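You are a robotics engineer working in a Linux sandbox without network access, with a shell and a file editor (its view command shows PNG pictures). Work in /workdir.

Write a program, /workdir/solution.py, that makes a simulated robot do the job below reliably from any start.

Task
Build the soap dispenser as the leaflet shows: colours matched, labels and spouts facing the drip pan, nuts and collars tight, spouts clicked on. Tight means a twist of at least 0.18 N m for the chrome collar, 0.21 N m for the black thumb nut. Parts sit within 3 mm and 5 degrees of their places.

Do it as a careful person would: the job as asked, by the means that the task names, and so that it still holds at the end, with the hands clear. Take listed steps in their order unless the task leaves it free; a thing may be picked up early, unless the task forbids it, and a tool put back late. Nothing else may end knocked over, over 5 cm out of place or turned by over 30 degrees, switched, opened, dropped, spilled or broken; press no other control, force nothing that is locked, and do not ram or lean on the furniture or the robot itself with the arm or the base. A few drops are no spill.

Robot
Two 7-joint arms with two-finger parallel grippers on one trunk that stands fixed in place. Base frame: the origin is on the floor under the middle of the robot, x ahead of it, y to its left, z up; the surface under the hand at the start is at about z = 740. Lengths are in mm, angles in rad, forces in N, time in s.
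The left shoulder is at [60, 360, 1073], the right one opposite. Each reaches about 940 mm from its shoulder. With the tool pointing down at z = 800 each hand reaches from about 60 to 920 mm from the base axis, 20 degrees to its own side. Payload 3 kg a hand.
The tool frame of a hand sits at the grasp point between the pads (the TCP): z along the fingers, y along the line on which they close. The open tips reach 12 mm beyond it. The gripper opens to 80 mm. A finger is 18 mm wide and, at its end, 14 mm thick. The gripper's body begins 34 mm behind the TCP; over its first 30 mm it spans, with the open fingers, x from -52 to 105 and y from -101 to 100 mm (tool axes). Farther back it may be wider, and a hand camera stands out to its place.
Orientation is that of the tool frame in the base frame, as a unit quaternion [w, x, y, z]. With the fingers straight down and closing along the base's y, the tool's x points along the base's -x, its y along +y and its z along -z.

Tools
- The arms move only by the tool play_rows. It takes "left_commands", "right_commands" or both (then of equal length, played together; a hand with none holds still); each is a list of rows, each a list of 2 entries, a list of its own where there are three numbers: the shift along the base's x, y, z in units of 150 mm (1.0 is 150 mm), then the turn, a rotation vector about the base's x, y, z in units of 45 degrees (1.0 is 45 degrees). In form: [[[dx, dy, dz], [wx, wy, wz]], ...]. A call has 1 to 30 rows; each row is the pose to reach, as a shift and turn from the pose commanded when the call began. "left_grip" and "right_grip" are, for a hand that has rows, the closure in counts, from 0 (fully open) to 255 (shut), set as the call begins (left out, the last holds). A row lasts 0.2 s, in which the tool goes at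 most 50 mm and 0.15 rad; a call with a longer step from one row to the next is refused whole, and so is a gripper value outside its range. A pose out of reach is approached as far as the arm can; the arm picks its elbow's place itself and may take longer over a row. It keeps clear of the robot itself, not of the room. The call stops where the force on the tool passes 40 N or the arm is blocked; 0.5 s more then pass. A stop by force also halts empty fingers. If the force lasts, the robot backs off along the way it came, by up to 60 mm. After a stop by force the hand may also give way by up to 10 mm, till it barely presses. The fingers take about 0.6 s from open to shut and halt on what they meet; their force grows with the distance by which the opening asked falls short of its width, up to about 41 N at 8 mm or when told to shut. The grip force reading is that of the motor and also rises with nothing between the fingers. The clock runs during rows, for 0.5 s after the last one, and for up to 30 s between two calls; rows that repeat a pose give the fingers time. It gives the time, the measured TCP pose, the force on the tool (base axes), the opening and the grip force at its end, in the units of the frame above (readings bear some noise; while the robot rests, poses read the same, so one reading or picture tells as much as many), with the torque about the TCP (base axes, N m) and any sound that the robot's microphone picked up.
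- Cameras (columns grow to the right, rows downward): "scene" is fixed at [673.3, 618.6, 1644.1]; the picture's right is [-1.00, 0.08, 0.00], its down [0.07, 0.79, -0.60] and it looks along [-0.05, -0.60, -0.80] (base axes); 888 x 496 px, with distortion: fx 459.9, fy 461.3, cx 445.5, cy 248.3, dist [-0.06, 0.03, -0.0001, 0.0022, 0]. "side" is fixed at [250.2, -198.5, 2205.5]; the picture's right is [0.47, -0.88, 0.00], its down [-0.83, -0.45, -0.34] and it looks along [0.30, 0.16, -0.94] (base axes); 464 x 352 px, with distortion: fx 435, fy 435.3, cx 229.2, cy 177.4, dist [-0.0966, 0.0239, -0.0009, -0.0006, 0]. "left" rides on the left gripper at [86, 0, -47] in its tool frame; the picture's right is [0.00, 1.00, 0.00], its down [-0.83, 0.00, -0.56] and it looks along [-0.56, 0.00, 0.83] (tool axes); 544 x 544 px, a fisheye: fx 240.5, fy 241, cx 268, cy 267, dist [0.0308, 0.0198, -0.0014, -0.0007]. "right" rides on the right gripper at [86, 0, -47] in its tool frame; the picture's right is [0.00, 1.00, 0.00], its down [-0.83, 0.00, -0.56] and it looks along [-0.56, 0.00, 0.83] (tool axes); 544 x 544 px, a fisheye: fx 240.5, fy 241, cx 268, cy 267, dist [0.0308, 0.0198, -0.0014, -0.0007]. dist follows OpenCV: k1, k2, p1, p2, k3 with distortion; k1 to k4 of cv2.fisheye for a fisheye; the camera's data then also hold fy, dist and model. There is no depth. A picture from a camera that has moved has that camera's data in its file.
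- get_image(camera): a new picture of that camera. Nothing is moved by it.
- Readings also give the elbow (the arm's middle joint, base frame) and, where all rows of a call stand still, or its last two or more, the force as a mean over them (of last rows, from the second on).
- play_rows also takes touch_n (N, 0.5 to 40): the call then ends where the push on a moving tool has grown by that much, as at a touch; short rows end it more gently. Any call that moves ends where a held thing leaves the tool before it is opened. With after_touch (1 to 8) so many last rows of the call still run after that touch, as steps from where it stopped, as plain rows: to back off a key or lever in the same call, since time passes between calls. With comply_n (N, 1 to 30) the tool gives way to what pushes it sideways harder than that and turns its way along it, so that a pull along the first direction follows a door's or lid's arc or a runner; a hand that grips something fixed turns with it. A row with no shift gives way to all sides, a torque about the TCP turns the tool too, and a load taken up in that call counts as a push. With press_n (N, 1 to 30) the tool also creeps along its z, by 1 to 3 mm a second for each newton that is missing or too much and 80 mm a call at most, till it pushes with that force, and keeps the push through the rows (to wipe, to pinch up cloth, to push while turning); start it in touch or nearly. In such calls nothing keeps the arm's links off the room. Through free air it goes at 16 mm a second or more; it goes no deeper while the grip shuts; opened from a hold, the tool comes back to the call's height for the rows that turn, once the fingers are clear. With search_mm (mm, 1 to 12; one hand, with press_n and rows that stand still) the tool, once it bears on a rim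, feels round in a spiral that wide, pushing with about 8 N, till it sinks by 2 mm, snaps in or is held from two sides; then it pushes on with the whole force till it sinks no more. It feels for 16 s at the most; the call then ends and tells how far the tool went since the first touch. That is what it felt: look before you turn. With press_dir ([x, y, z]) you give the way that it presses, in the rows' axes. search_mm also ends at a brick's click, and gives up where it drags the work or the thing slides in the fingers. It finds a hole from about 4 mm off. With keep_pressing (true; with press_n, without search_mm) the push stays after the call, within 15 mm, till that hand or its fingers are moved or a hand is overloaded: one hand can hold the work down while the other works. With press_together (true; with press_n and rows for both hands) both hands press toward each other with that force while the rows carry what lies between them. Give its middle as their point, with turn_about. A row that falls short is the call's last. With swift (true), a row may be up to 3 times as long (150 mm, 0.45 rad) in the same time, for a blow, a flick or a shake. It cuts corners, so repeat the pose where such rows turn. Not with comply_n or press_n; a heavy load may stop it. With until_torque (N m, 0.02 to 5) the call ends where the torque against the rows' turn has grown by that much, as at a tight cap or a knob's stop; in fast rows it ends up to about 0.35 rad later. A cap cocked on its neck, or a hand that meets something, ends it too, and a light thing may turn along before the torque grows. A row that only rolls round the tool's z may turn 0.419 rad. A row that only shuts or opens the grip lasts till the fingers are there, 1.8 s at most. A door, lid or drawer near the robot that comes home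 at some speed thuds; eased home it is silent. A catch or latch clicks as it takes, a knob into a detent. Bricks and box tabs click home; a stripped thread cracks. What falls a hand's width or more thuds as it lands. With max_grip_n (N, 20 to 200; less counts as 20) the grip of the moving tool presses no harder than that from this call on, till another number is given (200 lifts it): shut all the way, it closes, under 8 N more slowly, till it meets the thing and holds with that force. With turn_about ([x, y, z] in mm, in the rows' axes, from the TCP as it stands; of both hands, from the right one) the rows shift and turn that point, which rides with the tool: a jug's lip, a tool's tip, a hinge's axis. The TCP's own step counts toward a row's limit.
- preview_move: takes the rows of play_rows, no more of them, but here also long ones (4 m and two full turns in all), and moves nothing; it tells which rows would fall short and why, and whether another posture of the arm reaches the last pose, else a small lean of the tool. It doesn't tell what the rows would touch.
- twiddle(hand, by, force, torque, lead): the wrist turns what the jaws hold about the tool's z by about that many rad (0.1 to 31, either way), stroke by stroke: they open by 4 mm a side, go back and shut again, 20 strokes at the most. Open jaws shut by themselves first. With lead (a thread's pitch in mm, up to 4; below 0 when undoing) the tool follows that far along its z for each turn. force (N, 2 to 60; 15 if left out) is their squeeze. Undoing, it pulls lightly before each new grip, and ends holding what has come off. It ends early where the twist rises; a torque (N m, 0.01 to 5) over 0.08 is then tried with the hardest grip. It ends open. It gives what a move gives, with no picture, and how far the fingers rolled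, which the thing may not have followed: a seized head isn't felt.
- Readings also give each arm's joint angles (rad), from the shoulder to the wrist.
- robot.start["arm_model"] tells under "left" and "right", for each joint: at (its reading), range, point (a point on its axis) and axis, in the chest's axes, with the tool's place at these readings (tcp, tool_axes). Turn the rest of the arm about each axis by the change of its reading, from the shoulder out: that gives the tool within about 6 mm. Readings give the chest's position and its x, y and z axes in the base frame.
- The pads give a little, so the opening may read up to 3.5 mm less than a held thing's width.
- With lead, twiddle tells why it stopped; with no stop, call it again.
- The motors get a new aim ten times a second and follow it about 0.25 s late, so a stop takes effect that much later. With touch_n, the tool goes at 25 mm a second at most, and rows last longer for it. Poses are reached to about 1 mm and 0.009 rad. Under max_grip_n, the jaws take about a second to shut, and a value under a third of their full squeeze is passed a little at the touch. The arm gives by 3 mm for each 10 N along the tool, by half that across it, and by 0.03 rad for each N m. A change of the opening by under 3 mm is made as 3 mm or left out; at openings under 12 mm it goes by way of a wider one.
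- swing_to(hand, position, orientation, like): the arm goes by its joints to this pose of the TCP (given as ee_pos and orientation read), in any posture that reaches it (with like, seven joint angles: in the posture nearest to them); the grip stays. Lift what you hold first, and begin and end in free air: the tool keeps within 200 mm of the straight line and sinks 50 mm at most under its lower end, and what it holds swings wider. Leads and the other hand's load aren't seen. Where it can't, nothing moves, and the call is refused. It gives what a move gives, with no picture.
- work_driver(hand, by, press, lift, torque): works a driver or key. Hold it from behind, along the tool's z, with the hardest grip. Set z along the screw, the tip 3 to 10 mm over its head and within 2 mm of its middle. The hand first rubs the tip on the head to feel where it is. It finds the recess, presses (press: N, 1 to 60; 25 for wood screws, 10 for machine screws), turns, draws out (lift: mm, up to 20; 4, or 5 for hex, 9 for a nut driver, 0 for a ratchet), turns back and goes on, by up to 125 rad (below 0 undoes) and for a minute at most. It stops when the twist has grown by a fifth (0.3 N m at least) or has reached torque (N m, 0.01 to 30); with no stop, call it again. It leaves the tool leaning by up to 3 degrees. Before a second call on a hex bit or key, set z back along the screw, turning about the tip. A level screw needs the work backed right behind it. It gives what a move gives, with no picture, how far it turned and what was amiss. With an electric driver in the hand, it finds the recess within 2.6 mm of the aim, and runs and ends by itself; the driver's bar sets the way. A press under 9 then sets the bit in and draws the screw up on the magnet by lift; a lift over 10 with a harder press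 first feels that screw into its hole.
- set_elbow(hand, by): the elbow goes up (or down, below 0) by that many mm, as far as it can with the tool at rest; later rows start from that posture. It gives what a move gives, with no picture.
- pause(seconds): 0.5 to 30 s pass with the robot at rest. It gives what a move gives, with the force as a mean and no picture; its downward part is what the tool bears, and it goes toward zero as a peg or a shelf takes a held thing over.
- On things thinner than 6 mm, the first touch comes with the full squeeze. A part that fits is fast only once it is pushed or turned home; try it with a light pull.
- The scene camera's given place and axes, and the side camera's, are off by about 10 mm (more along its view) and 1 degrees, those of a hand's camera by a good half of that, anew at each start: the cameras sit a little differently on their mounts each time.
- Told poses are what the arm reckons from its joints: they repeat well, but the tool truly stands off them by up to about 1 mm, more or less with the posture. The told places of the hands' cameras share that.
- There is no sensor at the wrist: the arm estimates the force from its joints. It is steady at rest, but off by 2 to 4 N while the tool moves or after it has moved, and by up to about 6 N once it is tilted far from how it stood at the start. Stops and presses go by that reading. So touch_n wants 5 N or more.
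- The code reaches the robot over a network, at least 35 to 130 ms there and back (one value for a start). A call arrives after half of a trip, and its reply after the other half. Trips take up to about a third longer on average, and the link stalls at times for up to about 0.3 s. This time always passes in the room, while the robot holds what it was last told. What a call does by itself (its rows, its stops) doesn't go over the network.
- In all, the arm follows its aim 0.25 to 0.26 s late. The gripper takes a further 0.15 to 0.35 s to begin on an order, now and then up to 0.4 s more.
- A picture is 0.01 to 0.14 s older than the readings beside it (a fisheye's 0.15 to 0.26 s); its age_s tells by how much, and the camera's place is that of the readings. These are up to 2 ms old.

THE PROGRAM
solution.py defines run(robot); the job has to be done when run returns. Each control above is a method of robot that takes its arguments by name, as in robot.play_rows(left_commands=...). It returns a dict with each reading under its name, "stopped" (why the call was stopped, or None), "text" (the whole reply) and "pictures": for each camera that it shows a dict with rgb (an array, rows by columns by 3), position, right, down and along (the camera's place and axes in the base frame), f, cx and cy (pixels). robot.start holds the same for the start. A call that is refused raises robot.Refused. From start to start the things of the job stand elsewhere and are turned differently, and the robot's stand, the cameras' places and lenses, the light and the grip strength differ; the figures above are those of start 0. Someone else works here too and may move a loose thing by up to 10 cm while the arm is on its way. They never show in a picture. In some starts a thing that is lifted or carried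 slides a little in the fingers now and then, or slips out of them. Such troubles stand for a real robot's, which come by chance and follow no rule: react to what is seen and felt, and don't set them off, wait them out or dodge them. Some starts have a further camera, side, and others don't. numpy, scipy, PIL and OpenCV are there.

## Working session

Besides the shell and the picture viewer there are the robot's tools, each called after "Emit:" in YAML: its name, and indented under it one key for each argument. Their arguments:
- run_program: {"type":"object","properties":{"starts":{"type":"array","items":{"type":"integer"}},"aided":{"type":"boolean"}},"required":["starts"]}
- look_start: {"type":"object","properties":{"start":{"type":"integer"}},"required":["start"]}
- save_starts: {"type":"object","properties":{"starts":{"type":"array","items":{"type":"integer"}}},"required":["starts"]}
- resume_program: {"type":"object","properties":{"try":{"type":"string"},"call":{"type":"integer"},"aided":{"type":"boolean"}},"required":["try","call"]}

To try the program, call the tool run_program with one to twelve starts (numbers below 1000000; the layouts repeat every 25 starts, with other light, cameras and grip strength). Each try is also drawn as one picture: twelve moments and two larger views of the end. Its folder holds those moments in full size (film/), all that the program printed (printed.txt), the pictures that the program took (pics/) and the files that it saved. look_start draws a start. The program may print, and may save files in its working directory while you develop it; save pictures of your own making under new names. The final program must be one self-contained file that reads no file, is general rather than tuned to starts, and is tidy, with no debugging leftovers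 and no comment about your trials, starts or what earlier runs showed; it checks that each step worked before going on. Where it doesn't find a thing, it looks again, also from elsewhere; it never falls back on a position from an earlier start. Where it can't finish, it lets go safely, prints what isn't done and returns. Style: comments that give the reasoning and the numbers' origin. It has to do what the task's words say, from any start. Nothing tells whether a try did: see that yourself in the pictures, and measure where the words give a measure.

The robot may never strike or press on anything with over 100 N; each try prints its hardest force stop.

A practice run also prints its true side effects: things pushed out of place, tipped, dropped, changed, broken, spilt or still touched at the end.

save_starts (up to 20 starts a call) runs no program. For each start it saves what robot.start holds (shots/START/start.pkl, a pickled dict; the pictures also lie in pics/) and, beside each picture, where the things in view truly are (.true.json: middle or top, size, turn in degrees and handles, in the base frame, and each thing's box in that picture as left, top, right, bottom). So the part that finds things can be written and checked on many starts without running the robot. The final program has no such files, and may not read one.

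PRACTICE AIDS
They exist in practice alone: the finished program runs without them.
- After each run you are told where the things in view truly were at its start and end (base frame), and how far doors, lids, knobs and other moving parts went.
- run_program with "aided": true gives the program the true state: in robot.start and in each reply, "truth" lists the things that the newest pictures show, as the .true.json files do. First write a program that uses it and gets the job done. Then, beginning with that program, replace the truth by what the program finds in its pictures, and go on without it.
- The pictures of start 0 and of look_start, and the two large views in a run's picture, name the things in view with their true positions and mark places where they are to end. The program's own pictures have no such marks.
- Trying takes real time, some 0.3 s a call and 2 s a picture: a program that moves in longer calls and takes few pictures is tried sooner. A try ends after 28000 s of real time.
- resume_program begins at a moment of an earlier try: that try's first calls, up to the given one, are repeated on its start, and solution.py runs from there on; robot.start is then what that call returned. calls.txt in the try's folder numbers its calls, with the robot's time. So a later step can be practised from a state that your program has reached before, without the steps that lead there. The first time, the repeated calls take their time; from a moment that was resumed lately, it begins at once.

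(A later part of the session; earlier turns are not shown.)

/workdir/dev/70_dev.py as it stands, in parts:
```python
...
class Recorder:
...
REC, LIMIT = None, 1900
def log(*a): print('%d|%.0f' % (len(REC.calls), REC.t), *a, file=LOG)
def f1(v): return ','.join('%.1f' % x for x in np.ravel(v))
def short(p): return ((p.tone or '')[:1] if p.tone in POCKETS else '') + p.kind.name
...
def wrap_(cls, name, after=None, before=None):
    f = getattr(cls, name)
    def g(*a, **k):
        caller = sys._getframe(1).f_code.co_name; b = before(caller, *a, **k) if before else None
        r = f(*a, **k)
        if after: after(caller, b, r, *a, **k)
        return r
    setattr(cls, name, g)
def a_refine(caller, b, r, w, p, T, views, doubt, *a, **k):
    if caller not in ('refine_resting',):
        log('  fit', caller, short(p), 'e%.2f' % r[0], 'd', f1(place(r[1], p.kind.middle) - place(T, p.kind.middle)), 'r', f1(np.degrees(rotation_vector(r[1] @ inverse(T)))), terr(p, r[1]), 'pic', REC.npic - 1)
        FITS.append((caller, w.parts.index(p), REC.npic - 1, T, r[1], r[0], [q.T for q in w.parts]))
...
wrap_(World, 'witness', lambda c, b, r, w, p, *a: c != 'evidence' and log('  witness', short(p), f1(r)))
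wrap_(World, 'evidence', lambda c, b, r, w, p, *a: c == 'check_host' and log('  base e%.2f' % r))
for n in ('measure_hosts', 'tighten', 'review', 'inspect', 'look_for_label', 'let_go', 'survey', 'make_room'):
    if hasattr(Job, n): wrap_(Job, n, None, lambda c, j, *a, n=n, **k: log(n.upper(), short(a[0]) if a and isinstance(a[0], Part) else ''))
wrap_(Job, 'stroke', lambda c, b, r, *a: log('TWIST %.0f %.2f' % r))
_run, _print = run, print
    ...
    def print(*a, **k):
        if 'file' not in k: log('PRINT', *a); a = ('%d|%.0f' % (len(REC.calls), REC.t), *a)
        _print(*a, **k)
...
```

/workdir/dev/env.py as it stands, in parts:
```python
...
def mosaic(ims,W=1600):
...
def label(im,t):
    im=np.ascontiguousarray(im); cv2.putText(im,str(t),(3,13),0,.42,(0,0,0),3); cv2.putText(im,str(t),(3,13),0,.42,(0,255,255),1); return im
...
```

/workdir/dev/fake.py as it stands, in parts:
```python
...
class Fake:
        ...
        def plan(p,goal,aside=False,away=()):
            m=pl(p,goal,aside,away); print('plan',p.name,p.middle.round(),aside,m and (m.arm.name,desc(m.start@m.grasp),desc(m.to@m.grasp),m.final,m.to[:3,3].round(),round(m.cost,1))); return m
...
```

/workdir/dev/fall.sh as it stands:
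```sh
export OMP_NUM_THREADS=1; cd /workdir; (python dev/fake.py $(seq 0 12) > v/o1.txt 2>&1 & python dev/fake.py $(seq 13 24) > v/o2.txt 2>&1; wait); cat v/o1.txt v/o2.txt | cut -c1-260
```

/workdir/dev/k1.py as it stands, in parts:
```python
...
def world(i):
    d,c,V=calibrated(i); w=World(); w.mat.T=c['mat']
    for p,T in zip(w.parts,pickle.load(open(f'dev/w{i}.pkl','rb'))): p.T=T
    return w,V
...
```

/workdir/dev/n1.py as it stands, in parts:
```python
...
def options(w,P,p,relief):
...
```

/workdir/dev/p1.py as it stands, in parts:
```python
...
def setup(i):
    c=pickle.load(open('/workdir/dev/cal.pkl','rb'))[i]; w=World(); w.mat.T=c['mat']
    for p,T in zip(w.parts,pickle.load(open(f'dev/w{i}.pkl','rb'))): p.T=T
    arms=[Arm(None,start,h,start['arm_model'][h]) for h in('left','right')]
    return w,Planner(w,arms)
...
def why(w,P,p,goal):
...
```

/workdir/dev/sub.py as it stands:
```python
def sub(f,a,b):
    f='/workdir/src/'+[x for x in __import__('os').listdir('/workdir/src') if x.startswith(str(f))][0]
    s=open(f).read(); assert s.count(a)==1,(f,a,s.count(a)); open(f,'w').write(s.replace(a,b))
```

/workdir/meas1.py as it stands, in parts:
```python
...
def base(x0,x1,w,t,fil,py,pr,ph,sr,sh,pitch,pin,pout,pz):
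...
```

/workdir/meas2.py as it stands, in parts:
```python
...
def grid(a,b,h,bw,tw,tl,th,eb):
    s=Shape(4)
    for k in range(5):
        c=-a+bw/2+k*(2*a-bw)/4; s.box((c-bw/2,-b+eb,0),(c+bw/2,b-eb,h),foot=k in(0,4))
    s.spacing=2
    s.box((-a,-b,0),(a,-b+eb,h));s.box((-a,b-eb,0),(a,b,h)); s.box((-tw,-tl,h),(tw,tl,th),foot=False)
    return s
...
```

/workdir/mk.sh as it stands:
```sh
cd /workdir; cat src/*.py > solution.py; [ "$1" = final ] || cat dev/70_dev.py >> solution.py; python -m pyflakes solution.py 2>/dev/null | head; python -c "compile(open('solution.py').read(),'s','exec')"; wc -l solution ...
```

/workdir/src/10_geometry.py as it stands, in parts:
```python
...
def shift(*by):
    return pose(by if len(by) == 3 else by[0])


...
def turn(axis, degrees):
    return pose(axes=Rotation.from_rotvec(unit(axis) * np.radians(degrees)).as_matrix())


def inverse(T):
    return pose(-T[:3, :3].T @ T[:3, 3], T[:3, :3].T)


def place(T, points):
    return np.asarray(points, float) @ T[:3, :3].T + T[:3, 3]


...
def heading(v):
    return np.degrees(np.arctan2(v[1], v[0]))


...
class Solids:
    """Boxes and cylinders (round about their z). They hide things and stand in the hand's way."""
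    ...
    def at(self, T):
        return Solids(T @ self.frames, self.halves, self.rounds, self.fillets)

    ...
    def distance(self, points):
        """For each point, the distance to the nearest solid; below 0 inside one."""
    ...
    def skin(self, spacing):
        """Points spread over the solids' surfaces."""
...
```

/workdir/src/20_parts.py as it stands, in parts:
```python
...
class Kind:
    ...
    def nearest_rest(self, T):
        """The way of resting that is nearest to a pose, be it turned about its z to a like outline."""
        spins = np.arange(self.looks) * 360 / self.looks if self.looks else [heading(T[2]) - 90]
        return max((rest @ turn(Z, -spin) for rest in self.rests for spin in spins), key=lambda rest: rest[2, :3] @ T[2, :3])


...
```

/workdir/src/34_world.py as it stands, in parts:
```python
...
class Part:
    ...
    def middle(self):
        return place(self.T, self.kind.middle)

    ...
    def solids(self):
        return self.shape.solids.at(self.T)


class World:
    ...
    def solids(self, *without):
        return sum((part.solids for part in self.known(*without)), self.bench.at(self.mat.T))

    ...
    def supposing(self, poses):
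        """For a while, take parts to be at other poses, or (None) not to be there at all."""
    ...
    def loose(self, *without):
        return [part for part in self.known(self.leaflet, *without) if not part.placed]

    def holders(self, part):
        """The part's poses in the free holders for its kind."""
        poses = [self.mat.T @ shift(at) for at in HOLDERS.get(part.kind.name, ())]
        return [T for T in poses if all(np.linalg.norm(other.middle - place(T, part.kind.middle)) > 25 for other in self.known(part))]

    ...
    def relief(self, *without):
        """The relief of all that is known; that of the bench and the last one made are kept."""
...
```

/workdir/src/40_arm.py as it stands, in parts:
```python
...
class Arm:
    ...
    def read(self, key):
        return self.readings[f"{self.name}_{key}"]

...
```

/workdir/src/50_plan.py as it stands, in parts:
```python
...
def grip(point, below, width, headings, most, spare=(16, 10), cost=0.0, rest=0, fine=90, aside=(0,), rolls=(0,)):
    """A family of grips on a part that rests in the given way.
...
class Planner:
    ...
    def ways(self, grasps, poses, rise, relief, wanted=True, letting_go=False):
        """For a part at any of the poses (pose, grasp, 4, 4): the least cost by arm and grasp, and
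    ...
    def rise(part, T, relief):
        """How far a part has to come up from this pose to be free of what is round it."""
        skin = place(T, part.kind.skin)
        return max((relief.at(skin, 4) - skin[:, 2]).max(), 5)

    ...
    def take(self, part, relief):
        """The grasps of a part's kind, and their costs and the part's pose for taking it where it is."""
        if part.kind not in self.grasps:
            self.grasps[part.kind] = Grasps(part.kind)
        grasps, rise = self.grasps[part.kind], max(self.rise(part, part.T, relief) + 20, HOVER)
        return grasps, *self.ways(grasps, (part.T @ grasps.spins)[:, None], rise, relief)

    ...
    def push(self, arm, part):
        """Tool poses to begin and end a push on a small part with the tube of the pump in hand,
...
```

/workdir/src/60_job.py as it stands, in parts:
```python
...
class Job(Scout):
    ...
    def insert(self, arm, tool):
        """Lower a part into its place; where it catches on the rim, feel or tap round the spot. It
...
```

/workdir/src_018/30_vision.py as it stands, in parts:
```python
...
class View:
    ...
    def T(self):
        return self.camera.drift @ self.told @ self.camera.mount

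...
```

```bash
cd /workdir && cat > dev/q1.py <<'E'
exec(open('/workdir/dev/p1.py').read().split("if __name__")[0])
for i in map(int,sys.argv[1:]):
    w,P=setup(i); P.grasps=G; B=w.base; w.pan.T=B.T@shift(-70,0,0); w.grid.T=w.pan.T@shift(0,0,3.8)
    p=w.tiles[0]; rel=w.relief(p); g,take,st=P.take(p,rel); goal=B.T@shift(-35,p.y,0)
    fit_in,_=P.ways(g,(goal@g.spins)[:,None],P.rise(p,goal,rel)+20,rel,g.fine,True)
    print(i,[round(heading(t.T[:3,0])) for t in w.tiles],[(q.name,q.middle.round()) for q in w.loose(p) if q.solids.distance(p.middle[None])[0]<200])
    for k in range(len(g.T)):
        if np.isfinite(take[:,k]).any() or np.isfinite(fit_in[:,k]).any(): print(k,(g.T[k][:3,2]).round(2),g.T[k][:3,0].round(1),g.opening[k],take[:,k].round(1),fit_in[:,k].round(1))
E
python dev/q1.py 14 | head -70
```

```text
14 [0, 0, 0] [('orange tile', array([628., 146., 762.])), ('purple tile', array([628., 215., 762.])), ('green flask', array([609., 367., 795.])), ('nut', array([713., 149., 755.])), ('nut', array([684., 302., 755.])), ('collar', array([790., 212., 757.])), ('collar', array([748., 306., 756.])), ('collar', array([708., 214., 757.]))]
0 [ 0.67  0.   -0.74] [-0.7  0.  -0.7] 56 [inf inf] [5.4 5.3]
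1 [ 0.67  0.   -0.74] [-0.7  0.  -0.7] 52 [inf inf] [6.4 6.3]
2 [ 0.57  0.   -0.82] [-0.8  0.  -0.6] 56 [inf inf] [3.6 3.6]
3 [ 0.57  0.   -0.82] [-0.8  0.  -0.6] 52 [inf inf] [4.6 4.6]
4 [ 0.47  0.   -0.88] [-0.9  0.  -0.5] 56 [inf inf] [2.9 2.9]
5 [ 0.47  0.   -0.88] [-0.9  0.  -0.5] 52 [inf inf] [3.9 3.9]
6 [ 0.36  0.   -0.93] [-0.9  0.  -0.4] 56 [inf inf] [2.2 2.2]
7 [ 0.36  0.   -0.93] [-0.9  0.  -0.4] 52 [inf inf] [3.2 3.2]
44 [ 0.36 -0.   -0.93] [ 0.9 -0.   0.4] 56 [inf inf] [2.6 2.6]
45 [ 0.36 -0.   -0.93] [ 0.9 -0.   0.4] 52 [inf inf] [3.6 3.6]
46 [ 0.47 -0.   -0.88] [ 0.9 -0.   0.5] 56 [inf inf] [3.3 3.3]
47 [ 0.47 -0.   -0.88] [ 0.9 -0.   0.5] 52 [inf inf] [4.3 4.3]
48 [ 0.57 -0.   -0.82] [ 0.8 -0.   0.6] 56 [inf inf] [4. 4.]
49 [ 0.57 -0.   -0.82] [ 0.8 -0.   0.6] 52 [inf inf] [5. 5.]
50 [ 0.67 -0.   -0.74] [ 0.7 -0.   0.7] 56 [inf inf] [4.8 4.7]
51 [ 0.67 -0.   -0.74] [ 0.7 -0.   0.7] 52 [inf inf] [5.8 5.7]
258 [-0.66  0.   -0.75] [-0.8  0.   0.7] 56 [7.6 inf] [inf inf]
259 [-0.66  0.   -0.75] [-0.8  0.   0.7] 52 [7.1 inf] [inf inf]
260 [-0.74  0.   -0.67] [-0.7  0.   0.7] 56 [8.3 inf] [inf inf]
261 [-0.74  0.   -0.67] [-0.7  0.   0.7] 52 [9.3 inf] [inf inf]
326 [-0.66  0.   -0.75] [-0.8  0.   0.7] 56 [7.6 inf] [inf inf]
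327 [-0.66  0.   -0.75] [-0.8  0.   0.7] 52 [7.1 inf] [inf inf]
328 [-0.74  0.   -0.67] [-0.7  0.   0.7] 56 [8.3 inf] [inf inf]
329 [-0.74  0.   -0.67] [-0.7  0.   0.7] 52 [7.8 inf] [inf inf]
```

```bash
cd /workdir && python - <<'E'
import sys; sys.path.insert(0,'dev')
from sub import sub
sub(60,'''        for group in [[other] for other in near] + [near[:2], near[:3], near]:
            with self.world.supposing(dict.fromkeys(group)):
                freed = self.planner.plan(part, part.seat, aside, away)
            for other in group if freed else ():
                needed = np.concatenate([place(T, part.kind.skin[::len(part.kind.skin) // 20]) for T in (part.T, freed.to)])
''','''        options = []
        for group in [[other] for other in near] + [near[:2], near[:3], near]:
            with self.world.supposing(dict.fromkeys(group)):
                if freed := self.planner.plan(part, part.seat, aside, away):
                    options.append((freed.cost + Planner.STAGE * len(group), freed.to, group))
        for _, to, group in sorted(options, key=lambda option: option[0]):
            needed = np.concatenate([place(T, part.kind.skin[::len(part.kind.skin) // 20]) for T in (part.T, to)])
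            for other in group:
''')
sub(50,'''        if rest[2, 2] > 0.9 and not part.kind.stands:
            return [(T @ turn(Z, yaw), 0) for T in self.world.holders(part) for yaw in (0, 180)]
''','''        if rest[2, 2] > 0.9 and not part.kind.stands:
            return [(T @ turn(Z, yaw), 0) for T in self.world.holders(part) for yaw in (0, 180)
                    if not len(away) or np.linalg.norm(place(T, part.kind.middle) - part.middle) > 25]
''')
E
cat > dev/q2.py <<'E'
exec(open('/workdir/dev/p1.py').read().split("if __name__")[0])
ims=[]
for i in map(int,sys.argv[1:]):
    w,P=setup(i); P.grasps=G; B=w.base
    z=w.relief().z; y0=int(B.T[1,3]); c=z[680-380:1000-380, y0-480+900:y0+20+900]
    im=cv2.applyColorMap(np.clip((c-735)*2.2,0,255).astype(np.uint8),cv2.COLORMAP_TURBO)[::-1,::-1]
    ims.append(label(cv2.resize(im,None,fx=1,fy=1),'%d y0 %d'%(i,y0)))
cv2.imwrite('v/a.png',mosaic(ims,1520))
E
python dev/q2.py 8 11 14 18 21 24
```

```text
(no output)
```

View /workdir/v/a.png

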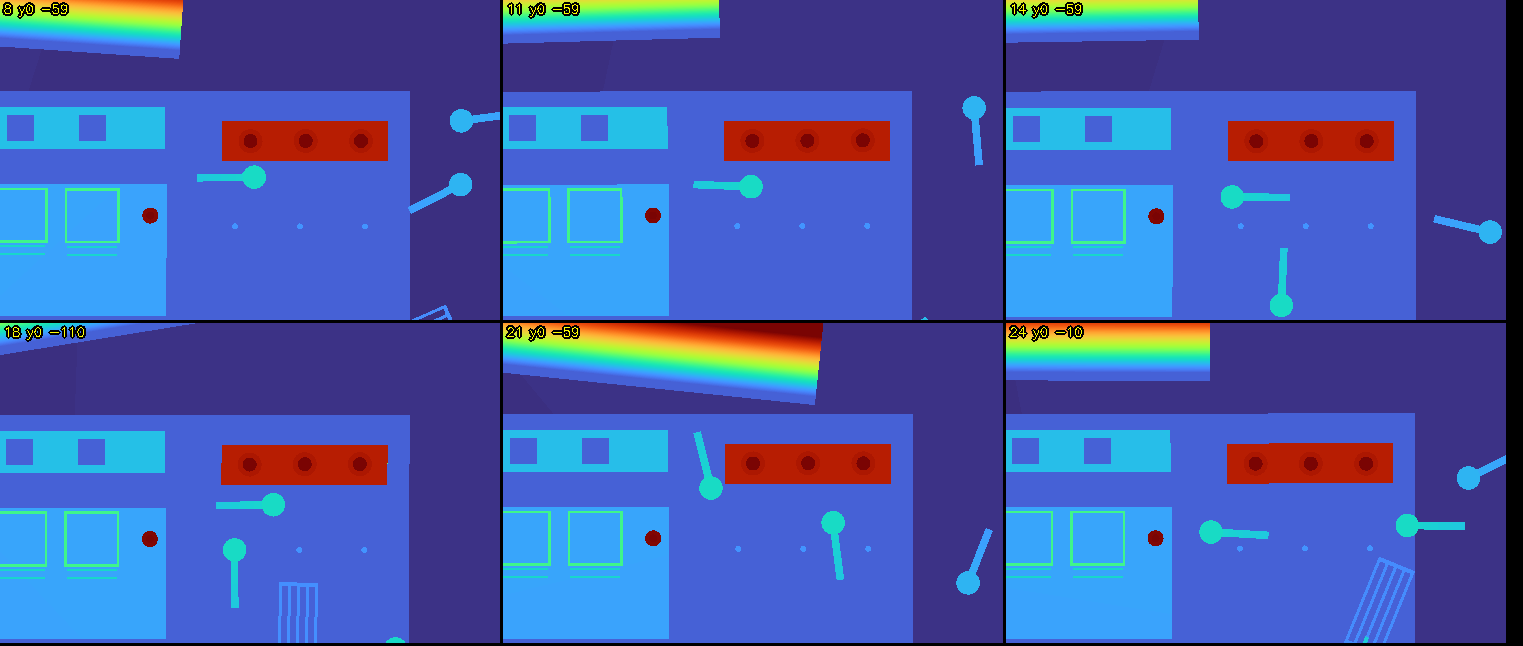

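```bash
cd /workdir && python - <<'E'
import sys; sys.path.insert(0,'dev')
from sub import sub
sub(50,'''which reaches where the hand's body has no room. It goes away from what is tall. Or None."""''','''which reaches where the hand's body has no room. Or None. It goes towards the nearest place
        that is 70 mm from all that is tall, and no farther from the robot than the base."""''')
sub(50,'''        room = Relief(Solids(), cv2.distanceTransform((without.z < floor + 45).astype(np.uint8), cv2.DIST_L2, 5))
''','''        cramped = distance_to(without.z > floor + 45) < 70
        cramped[int(world.base.T[0, 3]) - Relief.LOW[0]:] = True
        to_go = Relief(Solids(), distance_to(~cramped))
''')
sub(50,'''        clear = lambda points, relief: (points[..., 2] > relief.at(points, 2)).all()
''','''        clear = lambda points, relief, margin=2: (points[..., 2] > relief.at(points, margin)).all()
''')
sub(50,'''clear(foot + 2 * Z + steps, without):
                pushes.append((room.at(centre + 30 * way) - 8 * way[0], start, start + 35 * way))''','''clear(foot + 2 * Z + steps, without, -1):
                pushes.append((to_go.at(centre + 30 * way), start, start + 35 * way))''')
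sub(50,'''sorted(pushes, key=lambda push: -push[0])''','''sorted(pushes, key=lambda push: push[0])''')
sub(50,'''        room = Relief(Solids(), cv2.distanceTransform((np.abs(relief.z - mat[2, 3]) < 0.5).astype(np.uint8), cv2.DIST_L2, 3))''','''        room = Relief(Solids(), distance_to(np.abs(relief.z - mat[2, 3]) > 0.5))''')
sub(32,'''class Relief:
''','''def distance_to(cells):
    """For each cell of a map, how far the nearest of the marked cells is."""
    return cv2.distanceTransform((~cells).astype(np.uint8), cv2.DIST_L2, 5)


class Relief:
''')
E
bash dev/fall.sh
```

```text
0 t 972 calls 467 cpu 38 (9.2, 31, ['fit_in', 'advance']) barR* flaL* colL* spoR* spoL*
1 t 923 calls 453 cpu 32 (9.2, 31, ['fit_in', 'advance']) barR* flaL* colR* spoR*
2 t 937 calls 455 cpu 29 (7.5, 439, ['fit_in', 'advance']) barR* colL* colL* spoR*
3 t 938 calls 462 cpu 34 (9.2, 30, ['fit_in', 'advance']) spoR* barR* flaL* nutL* colL*
4 t 1002 calls 488 cpu 37 (9.2, 31, ['fit_in', 'advance']) barR* flaL* nutL* colL* colL* spoR* spoR*
5 t 920 calls 446 cpu 32 (9.2, 31, ['fit_in', 'advance']) barR* flaL* colL*
6 t 958 calls 466 cpu 33 (8.3, 31, ['fit_in', 'advance']) barR* flaL* flaL* nutR* colL*
STOP the orange flask could not be put in its place
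7 t 498 calls 281 cpu 120 (7.7, 92, ['approach', 'advance']) barR* colL* colL* nutL* colL* colL* colL* colL* colL* colL* colL* colL* colL* colL* colL* colL* colL* colL* colL* colL* colL*
8 t 1003 calls 485 cpu 34 (7.8, 270, ['advance', 'bring']) barR* flaL* flaL* rake*(804,-223) rake*(789,-241) colL* spoR* spoR*
9 t 951 calls 457 cpu 27 (9.2, 31, ['fit_in', 'advance']) barR* nutL* spoR* spoR*
10 t 980 calls 482 cpu 31 (9.2, 31, ['fit_in', 'advance']) barR* flaL* nutL* nutL* colR* spoR* spoR*
11 t 973 calls 478 cpu 33 (7.1, 258, ['advance', 'bring']) panL* barR* rake*(786,-226) colR* spoR* spoR* spoR*
12 t 975 calls 475 cpu 35 (9.2, 40, ['fit_in', 'advance']) griR* barR* flaL* flaL* colL* spoR*
13 t 915 calls 452 cpu 32 (9.2, 31, ['fit_in', 'advance']) barR* flaL* nutL* colL*
14 t 976 calls 474 cpu 41 (8.6, 52, ['fit_in', 'advance']) flaL* flaR* barR* spoR* flaL* colL*
15 t 926 calls 451 cpu 30 (7.2, 435, ['fit_in', 'advance']) barR* flaL* nutL* nutL*
16 t 985 calls 477 cpu 34 (9.2, 31, ['fit_in', 'advance']) barR* flaL* nutL* colL* spoR* spoR*
17 t 899 calls 441 cpu 32 (7.0, 425, ['fit_in', 'advance']) barR* flaL* nutL*
18 t 955 calls 471 cpu 31 (8.6, 255, ['advance', 'bring']) barR* nutL* rake*(795,-237) rake*(775,-225) colL* colL* spoR*
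19 t 957 calls 463 cpu 29 (7.9, 437, ['fit_in', 'advance']) barR* nutL* colL* colL* spoR*
20 t 863 calls 429 cpu 26 (9.2, 30, ['fit_in', 'advance']) barL* spoR*
21 t 1003 calls 489 cpu 34 (9.2, 31, ['fit_in', 'advance']) barR* flaL* nutL* rake*(808,-201) rake*(800,-226) rake*(775,-240) colL* colL* spoR*
22 t 918 calls 451 cpu 33 (6.3, 446, ['fit_in', 'advance']) barL* flaL* nutR* spoR*
23 t 977 calls 476 cpu 33 (9.2, 31, ['fit_in', 'advance']) barR* flaL* flaL* nutL* colL* spoR*
24 t 929 calls 453 cpu 27 (9.2, 31, ['fit_in', 'advance']) barR* spoR* nutL* colL*
```

```bash
cd /workdir && export OMP_NUM_THREADS=1; V=1 timeout 100 python dev/fake.py 7 2>&1 | head -42 | cut -c1-220; python - <<'E'
exec(open('/workdir/dev/p1.py').read().split("if __name__")[0])
w,P=setup(7); z=w.relief().z; y0=int(w.base.T[1,3]); c=z[540-380:1100-380, y0-600+900:y0+640+900]
cv2.imwrite('v/a.png',cv2.applyColorMap(np.clip((c-735)*2.2,0,255).astype(np.uint8),cv2.COLORMAP_TURBO)[::-1,::-1])
E
```

```text
plan pan [623. -10. 755.] False ('left', '0', '0', np.True_, array([714., -10., 760.]), np.float64(0.4))
plan grid [ 594. -354.  758.] False ('right', '0', '0', np.True_, array([714., -10., 764.]), np.float64(0.5))
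plan green tile [627. 335. 762.] False ('left', '21', '21', np.True_, array([748.,  62., 760.]), np.float64(6.0))
plan orange tile [627. 195. 762.] False ('left', '21', '21', np.True_, array([749., -10., 760.]), np.float64(5.9))
plan purple tile [627. 265. 762.] False ('left', '21', '21', np.True_, array([749., -82., 760.]), np.float64(4.5))
plan bar [871. -10. 762.] 1 ('right', '28', '28', False, array([ 683., -220.,  748.]), np.float64(24.0))
plan green flask [768. 214. 804.] False ('left', '0', '0', np.True_, array([783.,  62., 760.]), np.float64(0.6))
plan orange flask [731. 440. 764.] True None
plan orange flask [731. 440. 764.] True ('left', '6', '60', False, array([615., -39., 758.]), np.float64(21.4))
plan orange flask [731. 440. 764.] True None
plan orange flask [731. 440. 764.] True None
plan orange flask [731. 440. 764.] True None
plan orange flask [731. 440. 764.] True None
plan orange flask [731. 440. 764.] True ('left', '6', '60', False, array([615., -39., 758.]), np.float64(21.4))
plan orange flask [731. 440. 764.] True ('left', '6', '60', False, array([615., -39., 758.]), np.float64(21.4))
plan orange flask [731. 440. 764.] True ('left', '6', '60', False, array([615., -39., 758.]), np.float64(21.4))
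plan collar [774. 414. 748.] True None
plan collar [774. 414. 748.] True None
plan collar [779. 345. 757.] True ('left', '0', '0', False, array([611., 148., 748.]), np.float64(7.6))
plan collar [779. 345. 757.] 42 ('left', '0', '0', False, array([611., 148., 748.]), np.float64(7.6))
plan orange flask [731. 440. 764.] True None
plan orange flask [731. 440. 764.] True ('left', '6', '60', False, array([615., -39., 758.]), np.float64(21.4))
plan orange flask [731. 440. 764.] True None
plan orange flask [731. 440. 764.] True None
plan orange flask [731. 440. 764.] True None
plan orange flask [731. 440. 764.] True None
plan orange flask [731. 440. 764.] True ('left', '6', '60', False, array([615., -39., 758.]), np.float64(21.4))
plan orange flask [731. 440. 764.] True ('left', '6', '60', False, array([615., -39., 758.]), np.float64(21.4))
plan orange flask [731. 440. 764.] True ('left', '6', '60', False, array([615., -39., 758.]), np.float64(21.4))
plan collar [774. 414. 748.] True None
plan collar [774. 414. 748.] True None
plan collar [830. 371. 756.] True ('left', '14', '14', False, array([715., 244., 748.]), np.float64(11.3))
plan collar [830. 371. 756.] 42 ('left', '14', '14', False, array([715., 244., 748.]), np.float64(11.3))
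plan orange flask [731. 440. 764.] True None
plan orange flask [731. 440. 764.] True ('left', '6', '60', False, array([615., -39., 758.]), np.float64(21.4))
plan orange flask [731. 440. 764.] True None
plan orange flask [731. 440. 764.] True None
plan orange flask [731. 440. 764.] True None
plan orange flask [731. 440. 764.] True None
plan orange flask [731. 440. 764.] True ('left', '6', '60', False, array([615., -39., 758.]), np.float64(21.4))
plan orange flask [731. 440. 764.] True ('left', '6', '60', False, array([615., -39., 758.]), np.float64(21.4))
plan orange flask [731. 440. 764.] True ('left', '6', '60', False, array([615., -39., 758.]), np.float64(21.4))
```

View /workdir/v/a.png

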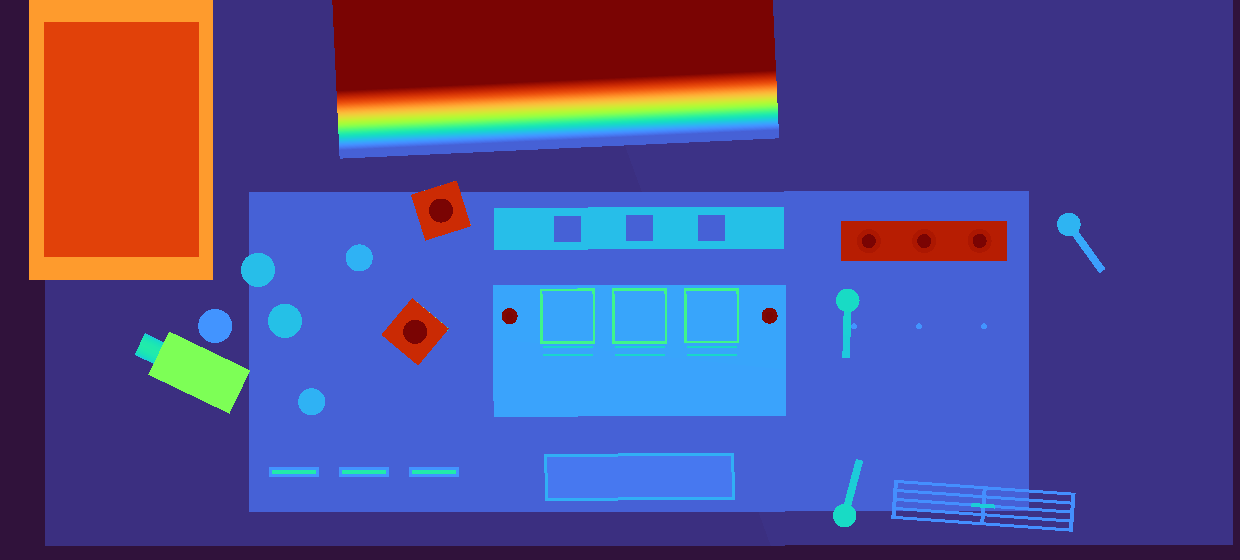

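```bash
cd /workdir && python - <<'E'
import sys; sys.path.insert(0,'dev')
from sub import sub
sub(50,'''cost=1, fine=56) for z in (64, 35))]''','''cost=1, fine=56) for z in (64, 35, 77))]''')
sub(60,'''        near = sorted(self.world.loose(part), key=lambda other: other.solids.distance(part.middle[None])[0])[:5]
''','''        gaps = {other: other.solids.distance(part.middle[None])[0] for other in self.world.loose(part)}
        near = [other for other in sorted(gaps, key=gaps.get)[:5] if gaps[other] < 125]
''')
sub(60,'''        for group in [[other] for other in near] + [near[:2], near[:3], near]:''','''        for group in [[other] for other in near] + [near[:k] for k in range(2, len(near) + 1)]:''')
E
export OMP_NUM_THREADS=1; V=1 timeout 200 python dev/fake.py 7 2>&1 | cut -c1-220 | tail -32
```

```text
plan orange flask [731. 440. 764.] True ('left', '6', '60', False, array([615., -39., 758.]), np.float64(21.4))
plan orange flask [731. 440. 764.] True ('left', '6', '60', False, array([615., -39., 758.]), np.float64(21.4))
plan orange flask [731. 440. 764.] True ('left', '6', '60', False, array([615., -39., 758.]), np.float64(21.4))
plan collar [774. 414. 748.] True None
plan collar [774. 414. 748.] True None
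plan collar [779. 345. 757.] True ('left', '0', '0', False, array([611., 148., 748.]), np.float64(7.6))
plan collar [779. 345. 757.] 42 ('left', '0', '0', False, array([611., 148., 748.]), np.float64(7.6))
plan orange flask [731. 440. 764.] True None
plan orange flask [731. 440. 764.] True ('left', '6', '60', False, array([615., -39., 758.]), np.float64(21.4))
plan orange flask [731. 440. 764.] True None
plan orange flask [731. 440. 764.] True None
plan orange flask [731. 440. 764.] True ('left', '6', '60', False, array([615., -39., 758.]), np.float64(21.4))
plan orange flask [731. 440. 764.] True ('left', '6', '60', False, array([615., -39., 758.]), np.float64(21.4))
plan collar [774. 414. 748.] True None
plan collar [774. 414. 748.] True None
plan collar [830. 371. 756.] True ('left', '14', '14', False, array([715., 244., 748.]), np.float64(11.3))
plan collar [830. 371. 756.] 42 ('left', '14', '14', False, array([715., 244., 748.]), np.float64(11.3))
plan orange flask [731. 440. 764.] True None
plan orange flask [731. 440. 764.] True ('left', '6', '60', False, array([615., -39., 758.]), np.float64(21.4))
plan orange flask [731. 440. 764.] True None
plan orange flask [731. 440. 764.] True ('left', '6', '60', False, array([615., -39., 758.]), np.float64(21.4))
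plan collar [774. 414. 748.] True None
plan collar [774. 414. 748.] True None
plan nut [698. 318. 755.] True ('left', '0', '0', False, array([747., 181., 748.]), np.float64(6.0))
plan nut [698. 318. 755.] 42 ('left', '0', '0', False, array([747., 181., 748.]), np.float64(6.0))
plan orange flask [731. 440. 764.] True None
plan orange flask [731. 440. 764.] True ('left', '6', '60', False, array([615., -39., 758.]), np.float64(21.4))
plan collar [774. 414. 748.] True None
orange flask: no hand can get at it
7 orange flask  take at [731. 440. 764.] t90 -2.3 l 8 fing collar [762. 404. 755.] put ok
 [('nut', array([842., 270., 755.])), ('collar', array([774., 414., 748.])), ('collar', array([715., 244., 756.]))]
7 t 222 calls 111 cpu 27 (7.7, 92, ['approach', 'advance']) barR* colL* colL* nutL*
```

```bash
cd /workdir && python - <<'E'
exec(open('/workdir/dev/p1.py').read().split("if __name__")[0])
w,P=setup(7); P.grasps=G
for p in w.collars:
    if abs(p.middle[1]-414)<5:
        print(why(w,P,p,p.T),p.T.round(2))
        for q in w.loose(p):
            if q.solids.distance(p.middle[None])[0]<125:
                with w.supposing({q:None}): print(q.name,q.middle.round(),P.take(p,w.relief(p))[1].min())
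print(w.flasks[1].T.round(2))
E
```

```text
 take at [774. 414. 748.] t0 -13.5 l 14 fing orange flask [767. 455. 775.] put at [774. 414. 748.] t0 -13.5 l 14 fing orange flask [767. 455. 775.]
 [[  1.     0.     0.   773.5 ]
 [ -0.     1.    -0.   414.36]
 [ -0.     0.     1.   739.99]
 [  0.     0.     0.     1.  ]]Traceback (most recent call last):
  File "<stdin>", line 8, in <module>
  File "/workdir/src/34_world.py", line 72, in middle
    return place(self.T, self.kind.middle)
  File "/workdir/src/10_geometry.py", line 48, in place
    return np.asarray(points, float) @ T[:3, :3].T + T[:3, 3]
                                       ~^^^^^^^^
TypeError: 'NoneType' object is not subscriptable
```

```bash
cd /workdir && python - <<'E'
import sys; sys.path.insert(0,'dev')
from sub import sub
sub(50,'''cost=1, fine=56) for z in (64, 35, 77))]''','''cost=1, fine=56) for z in (64, 35)),
              grip((0, 0, 45), 9, 48, range(0, 360, 90), 126, (10,), 2, fine=-1, aside=(-8, 8))]''')
sub(50,'''                    to_point = 3 * R[:3, 2]
''','''                    to_point = 3 * R[:3, 2] + aside * X
''')
E
export OMP_NUM_THREADS=1; V=1 timeout 200 python dev/fake.py 7 2>&1 | cut -c1-220 | tail -32
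```

```text
plan orange flask [731. 440. 764.] True ('left', '6', '60', False, array([615., -39., 758.]), np.float64(21.4))
plan orange flask [731. 440. 764.] True ('left', '6', '60', False, array([615., -39., 758.]), np.float64(21.4))
plan orange flask [731. 440. 764.] True ('left', '6', '60', False, array([615., -39., 758.]), np.float64(21.4))
plan collar [774. 414. 748.] True None
plan collar [774. 414. 748.] True None
plan collar [779. 345. 757.] True ('left', '0', '0', False, array([611., 148., 748.]), np.float64(7.6))
plan collar [779. 345. 757.] 42 ('left', '0', '0', False, array([611., 148., 748.]), np.float64(7.6))
plan orange flask [731. 440. 764.] True None
plan orange flask [731. 440. 764.] True ('left', '6', '60', False, array([615., -39., 758.]), np.float64(21.4))
plan orange flask [731. 440. 764.] True None
plan orange flask [731. 440. 764.] True None
plan orange flask [731. 440. 764.] True ('left', '6', '60', False, array([615., -39., 758.]), np.float64(21.4))
plan orange flask [731. 440. 764.] True ('left', '6', '60', False, array([615., -39., 758.]), np.float64(21.4))
plan collar [774. 414. 748.] True None
plan collar [774. 414. 748.] True None
plan collar [830. 371. 756.] True ('left', '14', '14', False, array([715., 244., 748.]), np.float64(11.3))
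plan collar [830. 371. 756.] 42 ('left', '14', '14', False, array([715., 244., 748.]), np.float64(11.3))
plan orange flask [731. 440. 764.] True None
plan orange flask [731. 440. 764.] True ('left', '6', '60', False, array([615., -39., 758.]), np.float64(21.4))
plan orange flask [731. 440. 764.] True None
plan orange flask [731. 440. 764.] True ('left', '6', '60', False, array([615., -39., 758.]), np.float64(21.4))
plan collar [774. 414. 748.] True None
plan collar [774. 414. 748.] True None
plan nut [698. 318. 755.] True ('left', '0', '0', False, array([747., 181., 748.]), np.float64(6.0))
plan nut [698. 318. 755.] 42 ('left', '0', '0', False, array([747., 181., 748.]), np.float64(6.0))
plan orange flask [731. 440. 764.] True None
plan orange flask [731. 440. 764.] True ('left', '6', '60', False, array([615., -39., 758.]), np.float64(21.4))
plan collar [774. 414. 748.] True None
orange flask: no hand can get at it
7 orange flask  take ok put ok
 [('nut', array([842., 270., 755.])), ('collar', array([774., 414., 748.])), ('collar', array([715., 244., 756.]))]
7 t 222 calls 111 cpu 116 (7.7, 92, ['approach', 'advance']) barR* colL* colL* nutL*
```

```bash
cd /workdir && python - <<'E'
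import sys; sys.path.insert(0,'dev')
from sub import sub
sub(50,'''        lying = [rest for rest in kind.unheld if rest[2, 2] < 0.75]
''','''        now = kind.nearest_rest(part.T)
        lying = [now] + [rest for rest in kind.unheld if rest[2, 2] < 0.75 and not np.allclose(rest, now)]
''')
E
export OMP_NUM_THREADS=1; V=1 timeout 200 python dev/fake.py 7 2>&1 | cut -c1-220 | tail -32
```

```text
plan pan [623. -10. 755.] False ('left', '0', '0', np.True_, array([714., -10., 760.]), np.float64(0.4))
plan grid [ 594. -354.  758.] False ('right', '0', '0', np.True_, array([714., -10., 764.]), np.float64(0.5))
plan green tile [627. 335. 762.] False ('left', '21', '21', np.True_, array([748.,  62., 760.]), np.float64(6.0))
plan orange tile [627. 195. 762.] False ('left', '21', '21', np.True_, array([749., -10., 760.]), np.float64(5.9))
plan purple tile [627. 265. 762.] False ('left', '21', '21', np.True_, array([749., -82., 760.]), np.float64(4.5))
plan bar [871. -10. 762.] 1 ('right', '28', '28', False, array([ 683., -220.,  748.]), np.float64(24.0))
plan green flask [768. 214. 804.] False ('left', '0', '0', np.True_, array([783.,  62., 760.]), np.float64(0.6))
plan orange flask [731. 440. 764.] True ('left', '1', '1', False, array([778., 197., 772.]), np.float64(29.6))
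plan orange flask [723. 196. 772.] True ('right', '41', '49', False, array([635.,  52., 748.]), np.float64(17.5))
plan orange flask [635.  52. 803.] False ('right', '7', '7', np.True_, array([784., -10., 760.]), np.float64(1.9))
plan purple flask [889. 188. 804.] False ('left', '14', '14', np.False_, array([635.,  52., 748.]), np.float64(11.0))
plan purple flask [635.  52. 803.] False ('right', '0', '0', np.True_, array([784., -82., 760.]), np.float64(0.3))
plan bar [ 683. -220.  751.] False ('right', '7', '7', np.True_, array([784., -10., 851.]), np.float64(3.5))
plan nut [698. 318. 755.] False ('left', '0', '0', np.True_, array([783., 120., 862.]), np.float64(0.0))
plan nut [842. 270. 755.] False ('left', '0', '0', np.False_, array([635., -12., 748.]), np.float64(6.2))
plan nut [635. -12. 755.] False ('right', '0', '0', np.True_, array([ 784., -140.,  862.]), np.float64(0.0))
plan pump [ 858. -239.  813.] False ('right', '14', '14', np.True_, array([783.,  62., 871.]), np.float64(2.8))
plan pump [ 859. -295.  813.] False ('right', '7', '7', np.True_, array([784., -10., 871.]), np.float64(1.4))
plan pump [ 859. -350.  813.] False ('right', '7', '7', np.True_, array([784., -82., 871.]), np.float64(1.4))
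plan collar [774. 414. 748.] False ('left', '0', '0', np.True_, array([783.,  62., 865.]), np.float64(4.2))
plan collar [830. 371. 756.] False ('left', '14', '14', np.True_, array([784., -10., 865.]), np.float64(5.4))
plan collar [779. 345. 757.] False ('left', '14', '14', np.True_, array([784., -82., 865.]), np.float64(4.7))
plan green spout [ 606. -221.  760.] False ('left', '0', '0', np.True_, array([783.,  62., 891.]), np.float64(0.6))
plan orange spout [ 776. -218.  760.] False ('right', '28', '28', np.False_, array([646.,  88., 748.]), np.float64(18.3))
plan orange spout [635.  68. 759.] False ('right', '7', '7', np.True_, array([784., -10., 891.]), np.float64(1.6))
plan purple spout [ 856. -453.  751.] False ('right', '21', '21', np.True_, array([784., -82., 891.]), np.float64(4.8))
7 t 981 calls 477 cpu 43 (7.7, 355, ['approach', 'advance']) barR* flaL* flaR* flaL* nutL* spoR*
```

```bash
cd /workdir && python - <<'E'
s=open('dev/70_dev.py').read()
s=s.replace("""wrap_(World, 'evidence', lambda c, b, r, w, p, *a: c == 'check_host' and log('  base e%.2f' % r))
""","""wrap_(World, 'refine_base', lambda c, b, r, w, v: log('  base', c, 'e%.2f' % r[0], 'd', f1(r[1][:2, 3] - w.base.T[:2, 3]), 'r%.2f' % heading((r[1] @ inverse(w.base.T))[:3, 0]), f1(r[1][:2, 3]), 'pic', REC.npic - 1))
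wrap_(World, 'label_shares', lambda c, b, r, w, p, v: c == 'verify' and log('  label', short(p), f1(r * 10)))
wrap_(Planner, 'push', lambda c, b, r, P, arm, p: log('PUSH', short(p), f1(p.middle), r and f1(r[1][:2, 3] - r[0][:2, 3])))
wrap_(Arm, 'straighten', lambda c, b, r, arm: log('STRAIGHTEN', arm.name, f1(arm.read('joint angles')), arm.readings['stopped']))
""")
s=s.replace("log('TWIST %.0f %.2f' % r)","log('TWIST %.0f %.2f' % r if r else 'TWIST none')")
s=s.replace("def a_refine(caller, b, r, w, p, T, views, doubt, *a, **k):\n    if caller not in ('refine_resting',):","def a_refine(caller, b, r, w, p, T, views, doubt, *a, **k):\n    if caller not in ('refine_resting', 'caught'):")
open('dev/70_dev.py','w').write(s)
E
cat dev/s4.py | head -30; cat dev/all.sh; cat dev/rec.py; bash mk.sh
```

```text
exec(open('/workdir/dev/s3.py').read().split("if __name__")[0])
ims=[]
for a in sys.argv[1:]:
    i,n=a.split(':'); w,V=world(int(i)); p=[p for p in w.parts if p.name.replace(' ','_')==n][-1]
    for v in w.best_views(p,p.T,V,4): ims.append(label(overlay(v,[(p.shape,p.T)],370 if n in('grid','pan','leaflet') else 180,others=w.solids(p),pad=18),a))
cv2.imwrite('v/a.png',mosaic(ims,1500))
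export OMP_NUM_THREADS=1; cd /workdir; (python dev/s2.py $(seq 0 12) > v/o1.txt 2>&1 & python dev/s2.py $(seq 13 24) > v/o2.txt 2>&1; wait); cat v/o1.txt v/o2.txt
import os; os.chdir('/workdir')
exec(open('/workdir/dev/env.py').read().replace('[1-5]*','[1-6]*'))
class Replay:
    """gives the recorded replies in order"""
    class Refused(Exception): pass
    def __init__(s,name):
        s.d=pickle.load(open(glob.glob(f'runs/{name}/rec.pkl')[0],'rb')); s.start=s.d['start']; s.k=0
    def reply(s,k):
        r=s.d['calls'][k][2]
        if isinstance(r,dict) and r.get('pictures'): r=dict(r,pictures={c:dict(p,rgb=cv2.imdecode(p['rgb'],1)) for c,p in r['pictures'].items()})
        return r
    def __getattr__(s,name):
        def call(**k):
            while s.d['calls'][s.k][0]!=name: s.k+=1
            s.k+=1; return s.reply(s.k-1)
        return call
class Run:
    """views of a recorded run, with the cameras calibrated afresh"""
    def __init__(s,name):
        s.r=r=Replay(name); s.job=j=Job(r); s.w=j.world; s.fits=r.d['fits']; s.pics=[]; rd=dict(r.start); s.cache={}
        for k,(n,kw,q) in enumerate(r.d['calls']):
            if n=='get_image': s.pics.append((k,kw['camera'],dict(rd)))
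            elif isinstance(q,dict): rd.update(q)
        f=f'runs/{name}/cal.pkl'
        if os.path.exists(f) and not os.environ.get('RECAL'):
            cams,s.w.mat.T,s.base=pickle.load(open(f,'rb'))
            for a,c in zip(j.arms,cams): a.camera.__dict__.update(c)
        else:
            j.search_table=lambda v:None; j.travel=lambda *a,**k:None; cnt=itertools.count()
            j.look=lambda arm,T=None,gap=None:s.view(next(cnt)); j.begin(); s.base=s.w.base.T
            pickle.dump(([a.camera.__dict__ for a in j.arms],s.w.mat.T,s.base),open(f,'wb'))
    def view(s,n):
        if n not in s.cache:
            k,h,rd=s.pics[n]; s.job.readings.update(rd); arm=s.job.arms[h=='right']; s.cache[n]=arm.view=View(s.r.reply(k)['pictures'][h],arm.camera,arm.told,arm.gap)
        return s.cache[n]
    def truth(s,n): return s.r.d['calls'][s.pics[n][0]][2].get('truth')
    def state(s,fit):
        for p,T in zip(s.w.parts,fit[6]): p.T=T
        return s.w.parts[fit[1]],s.view(fit[2])
2406 solution.py
```

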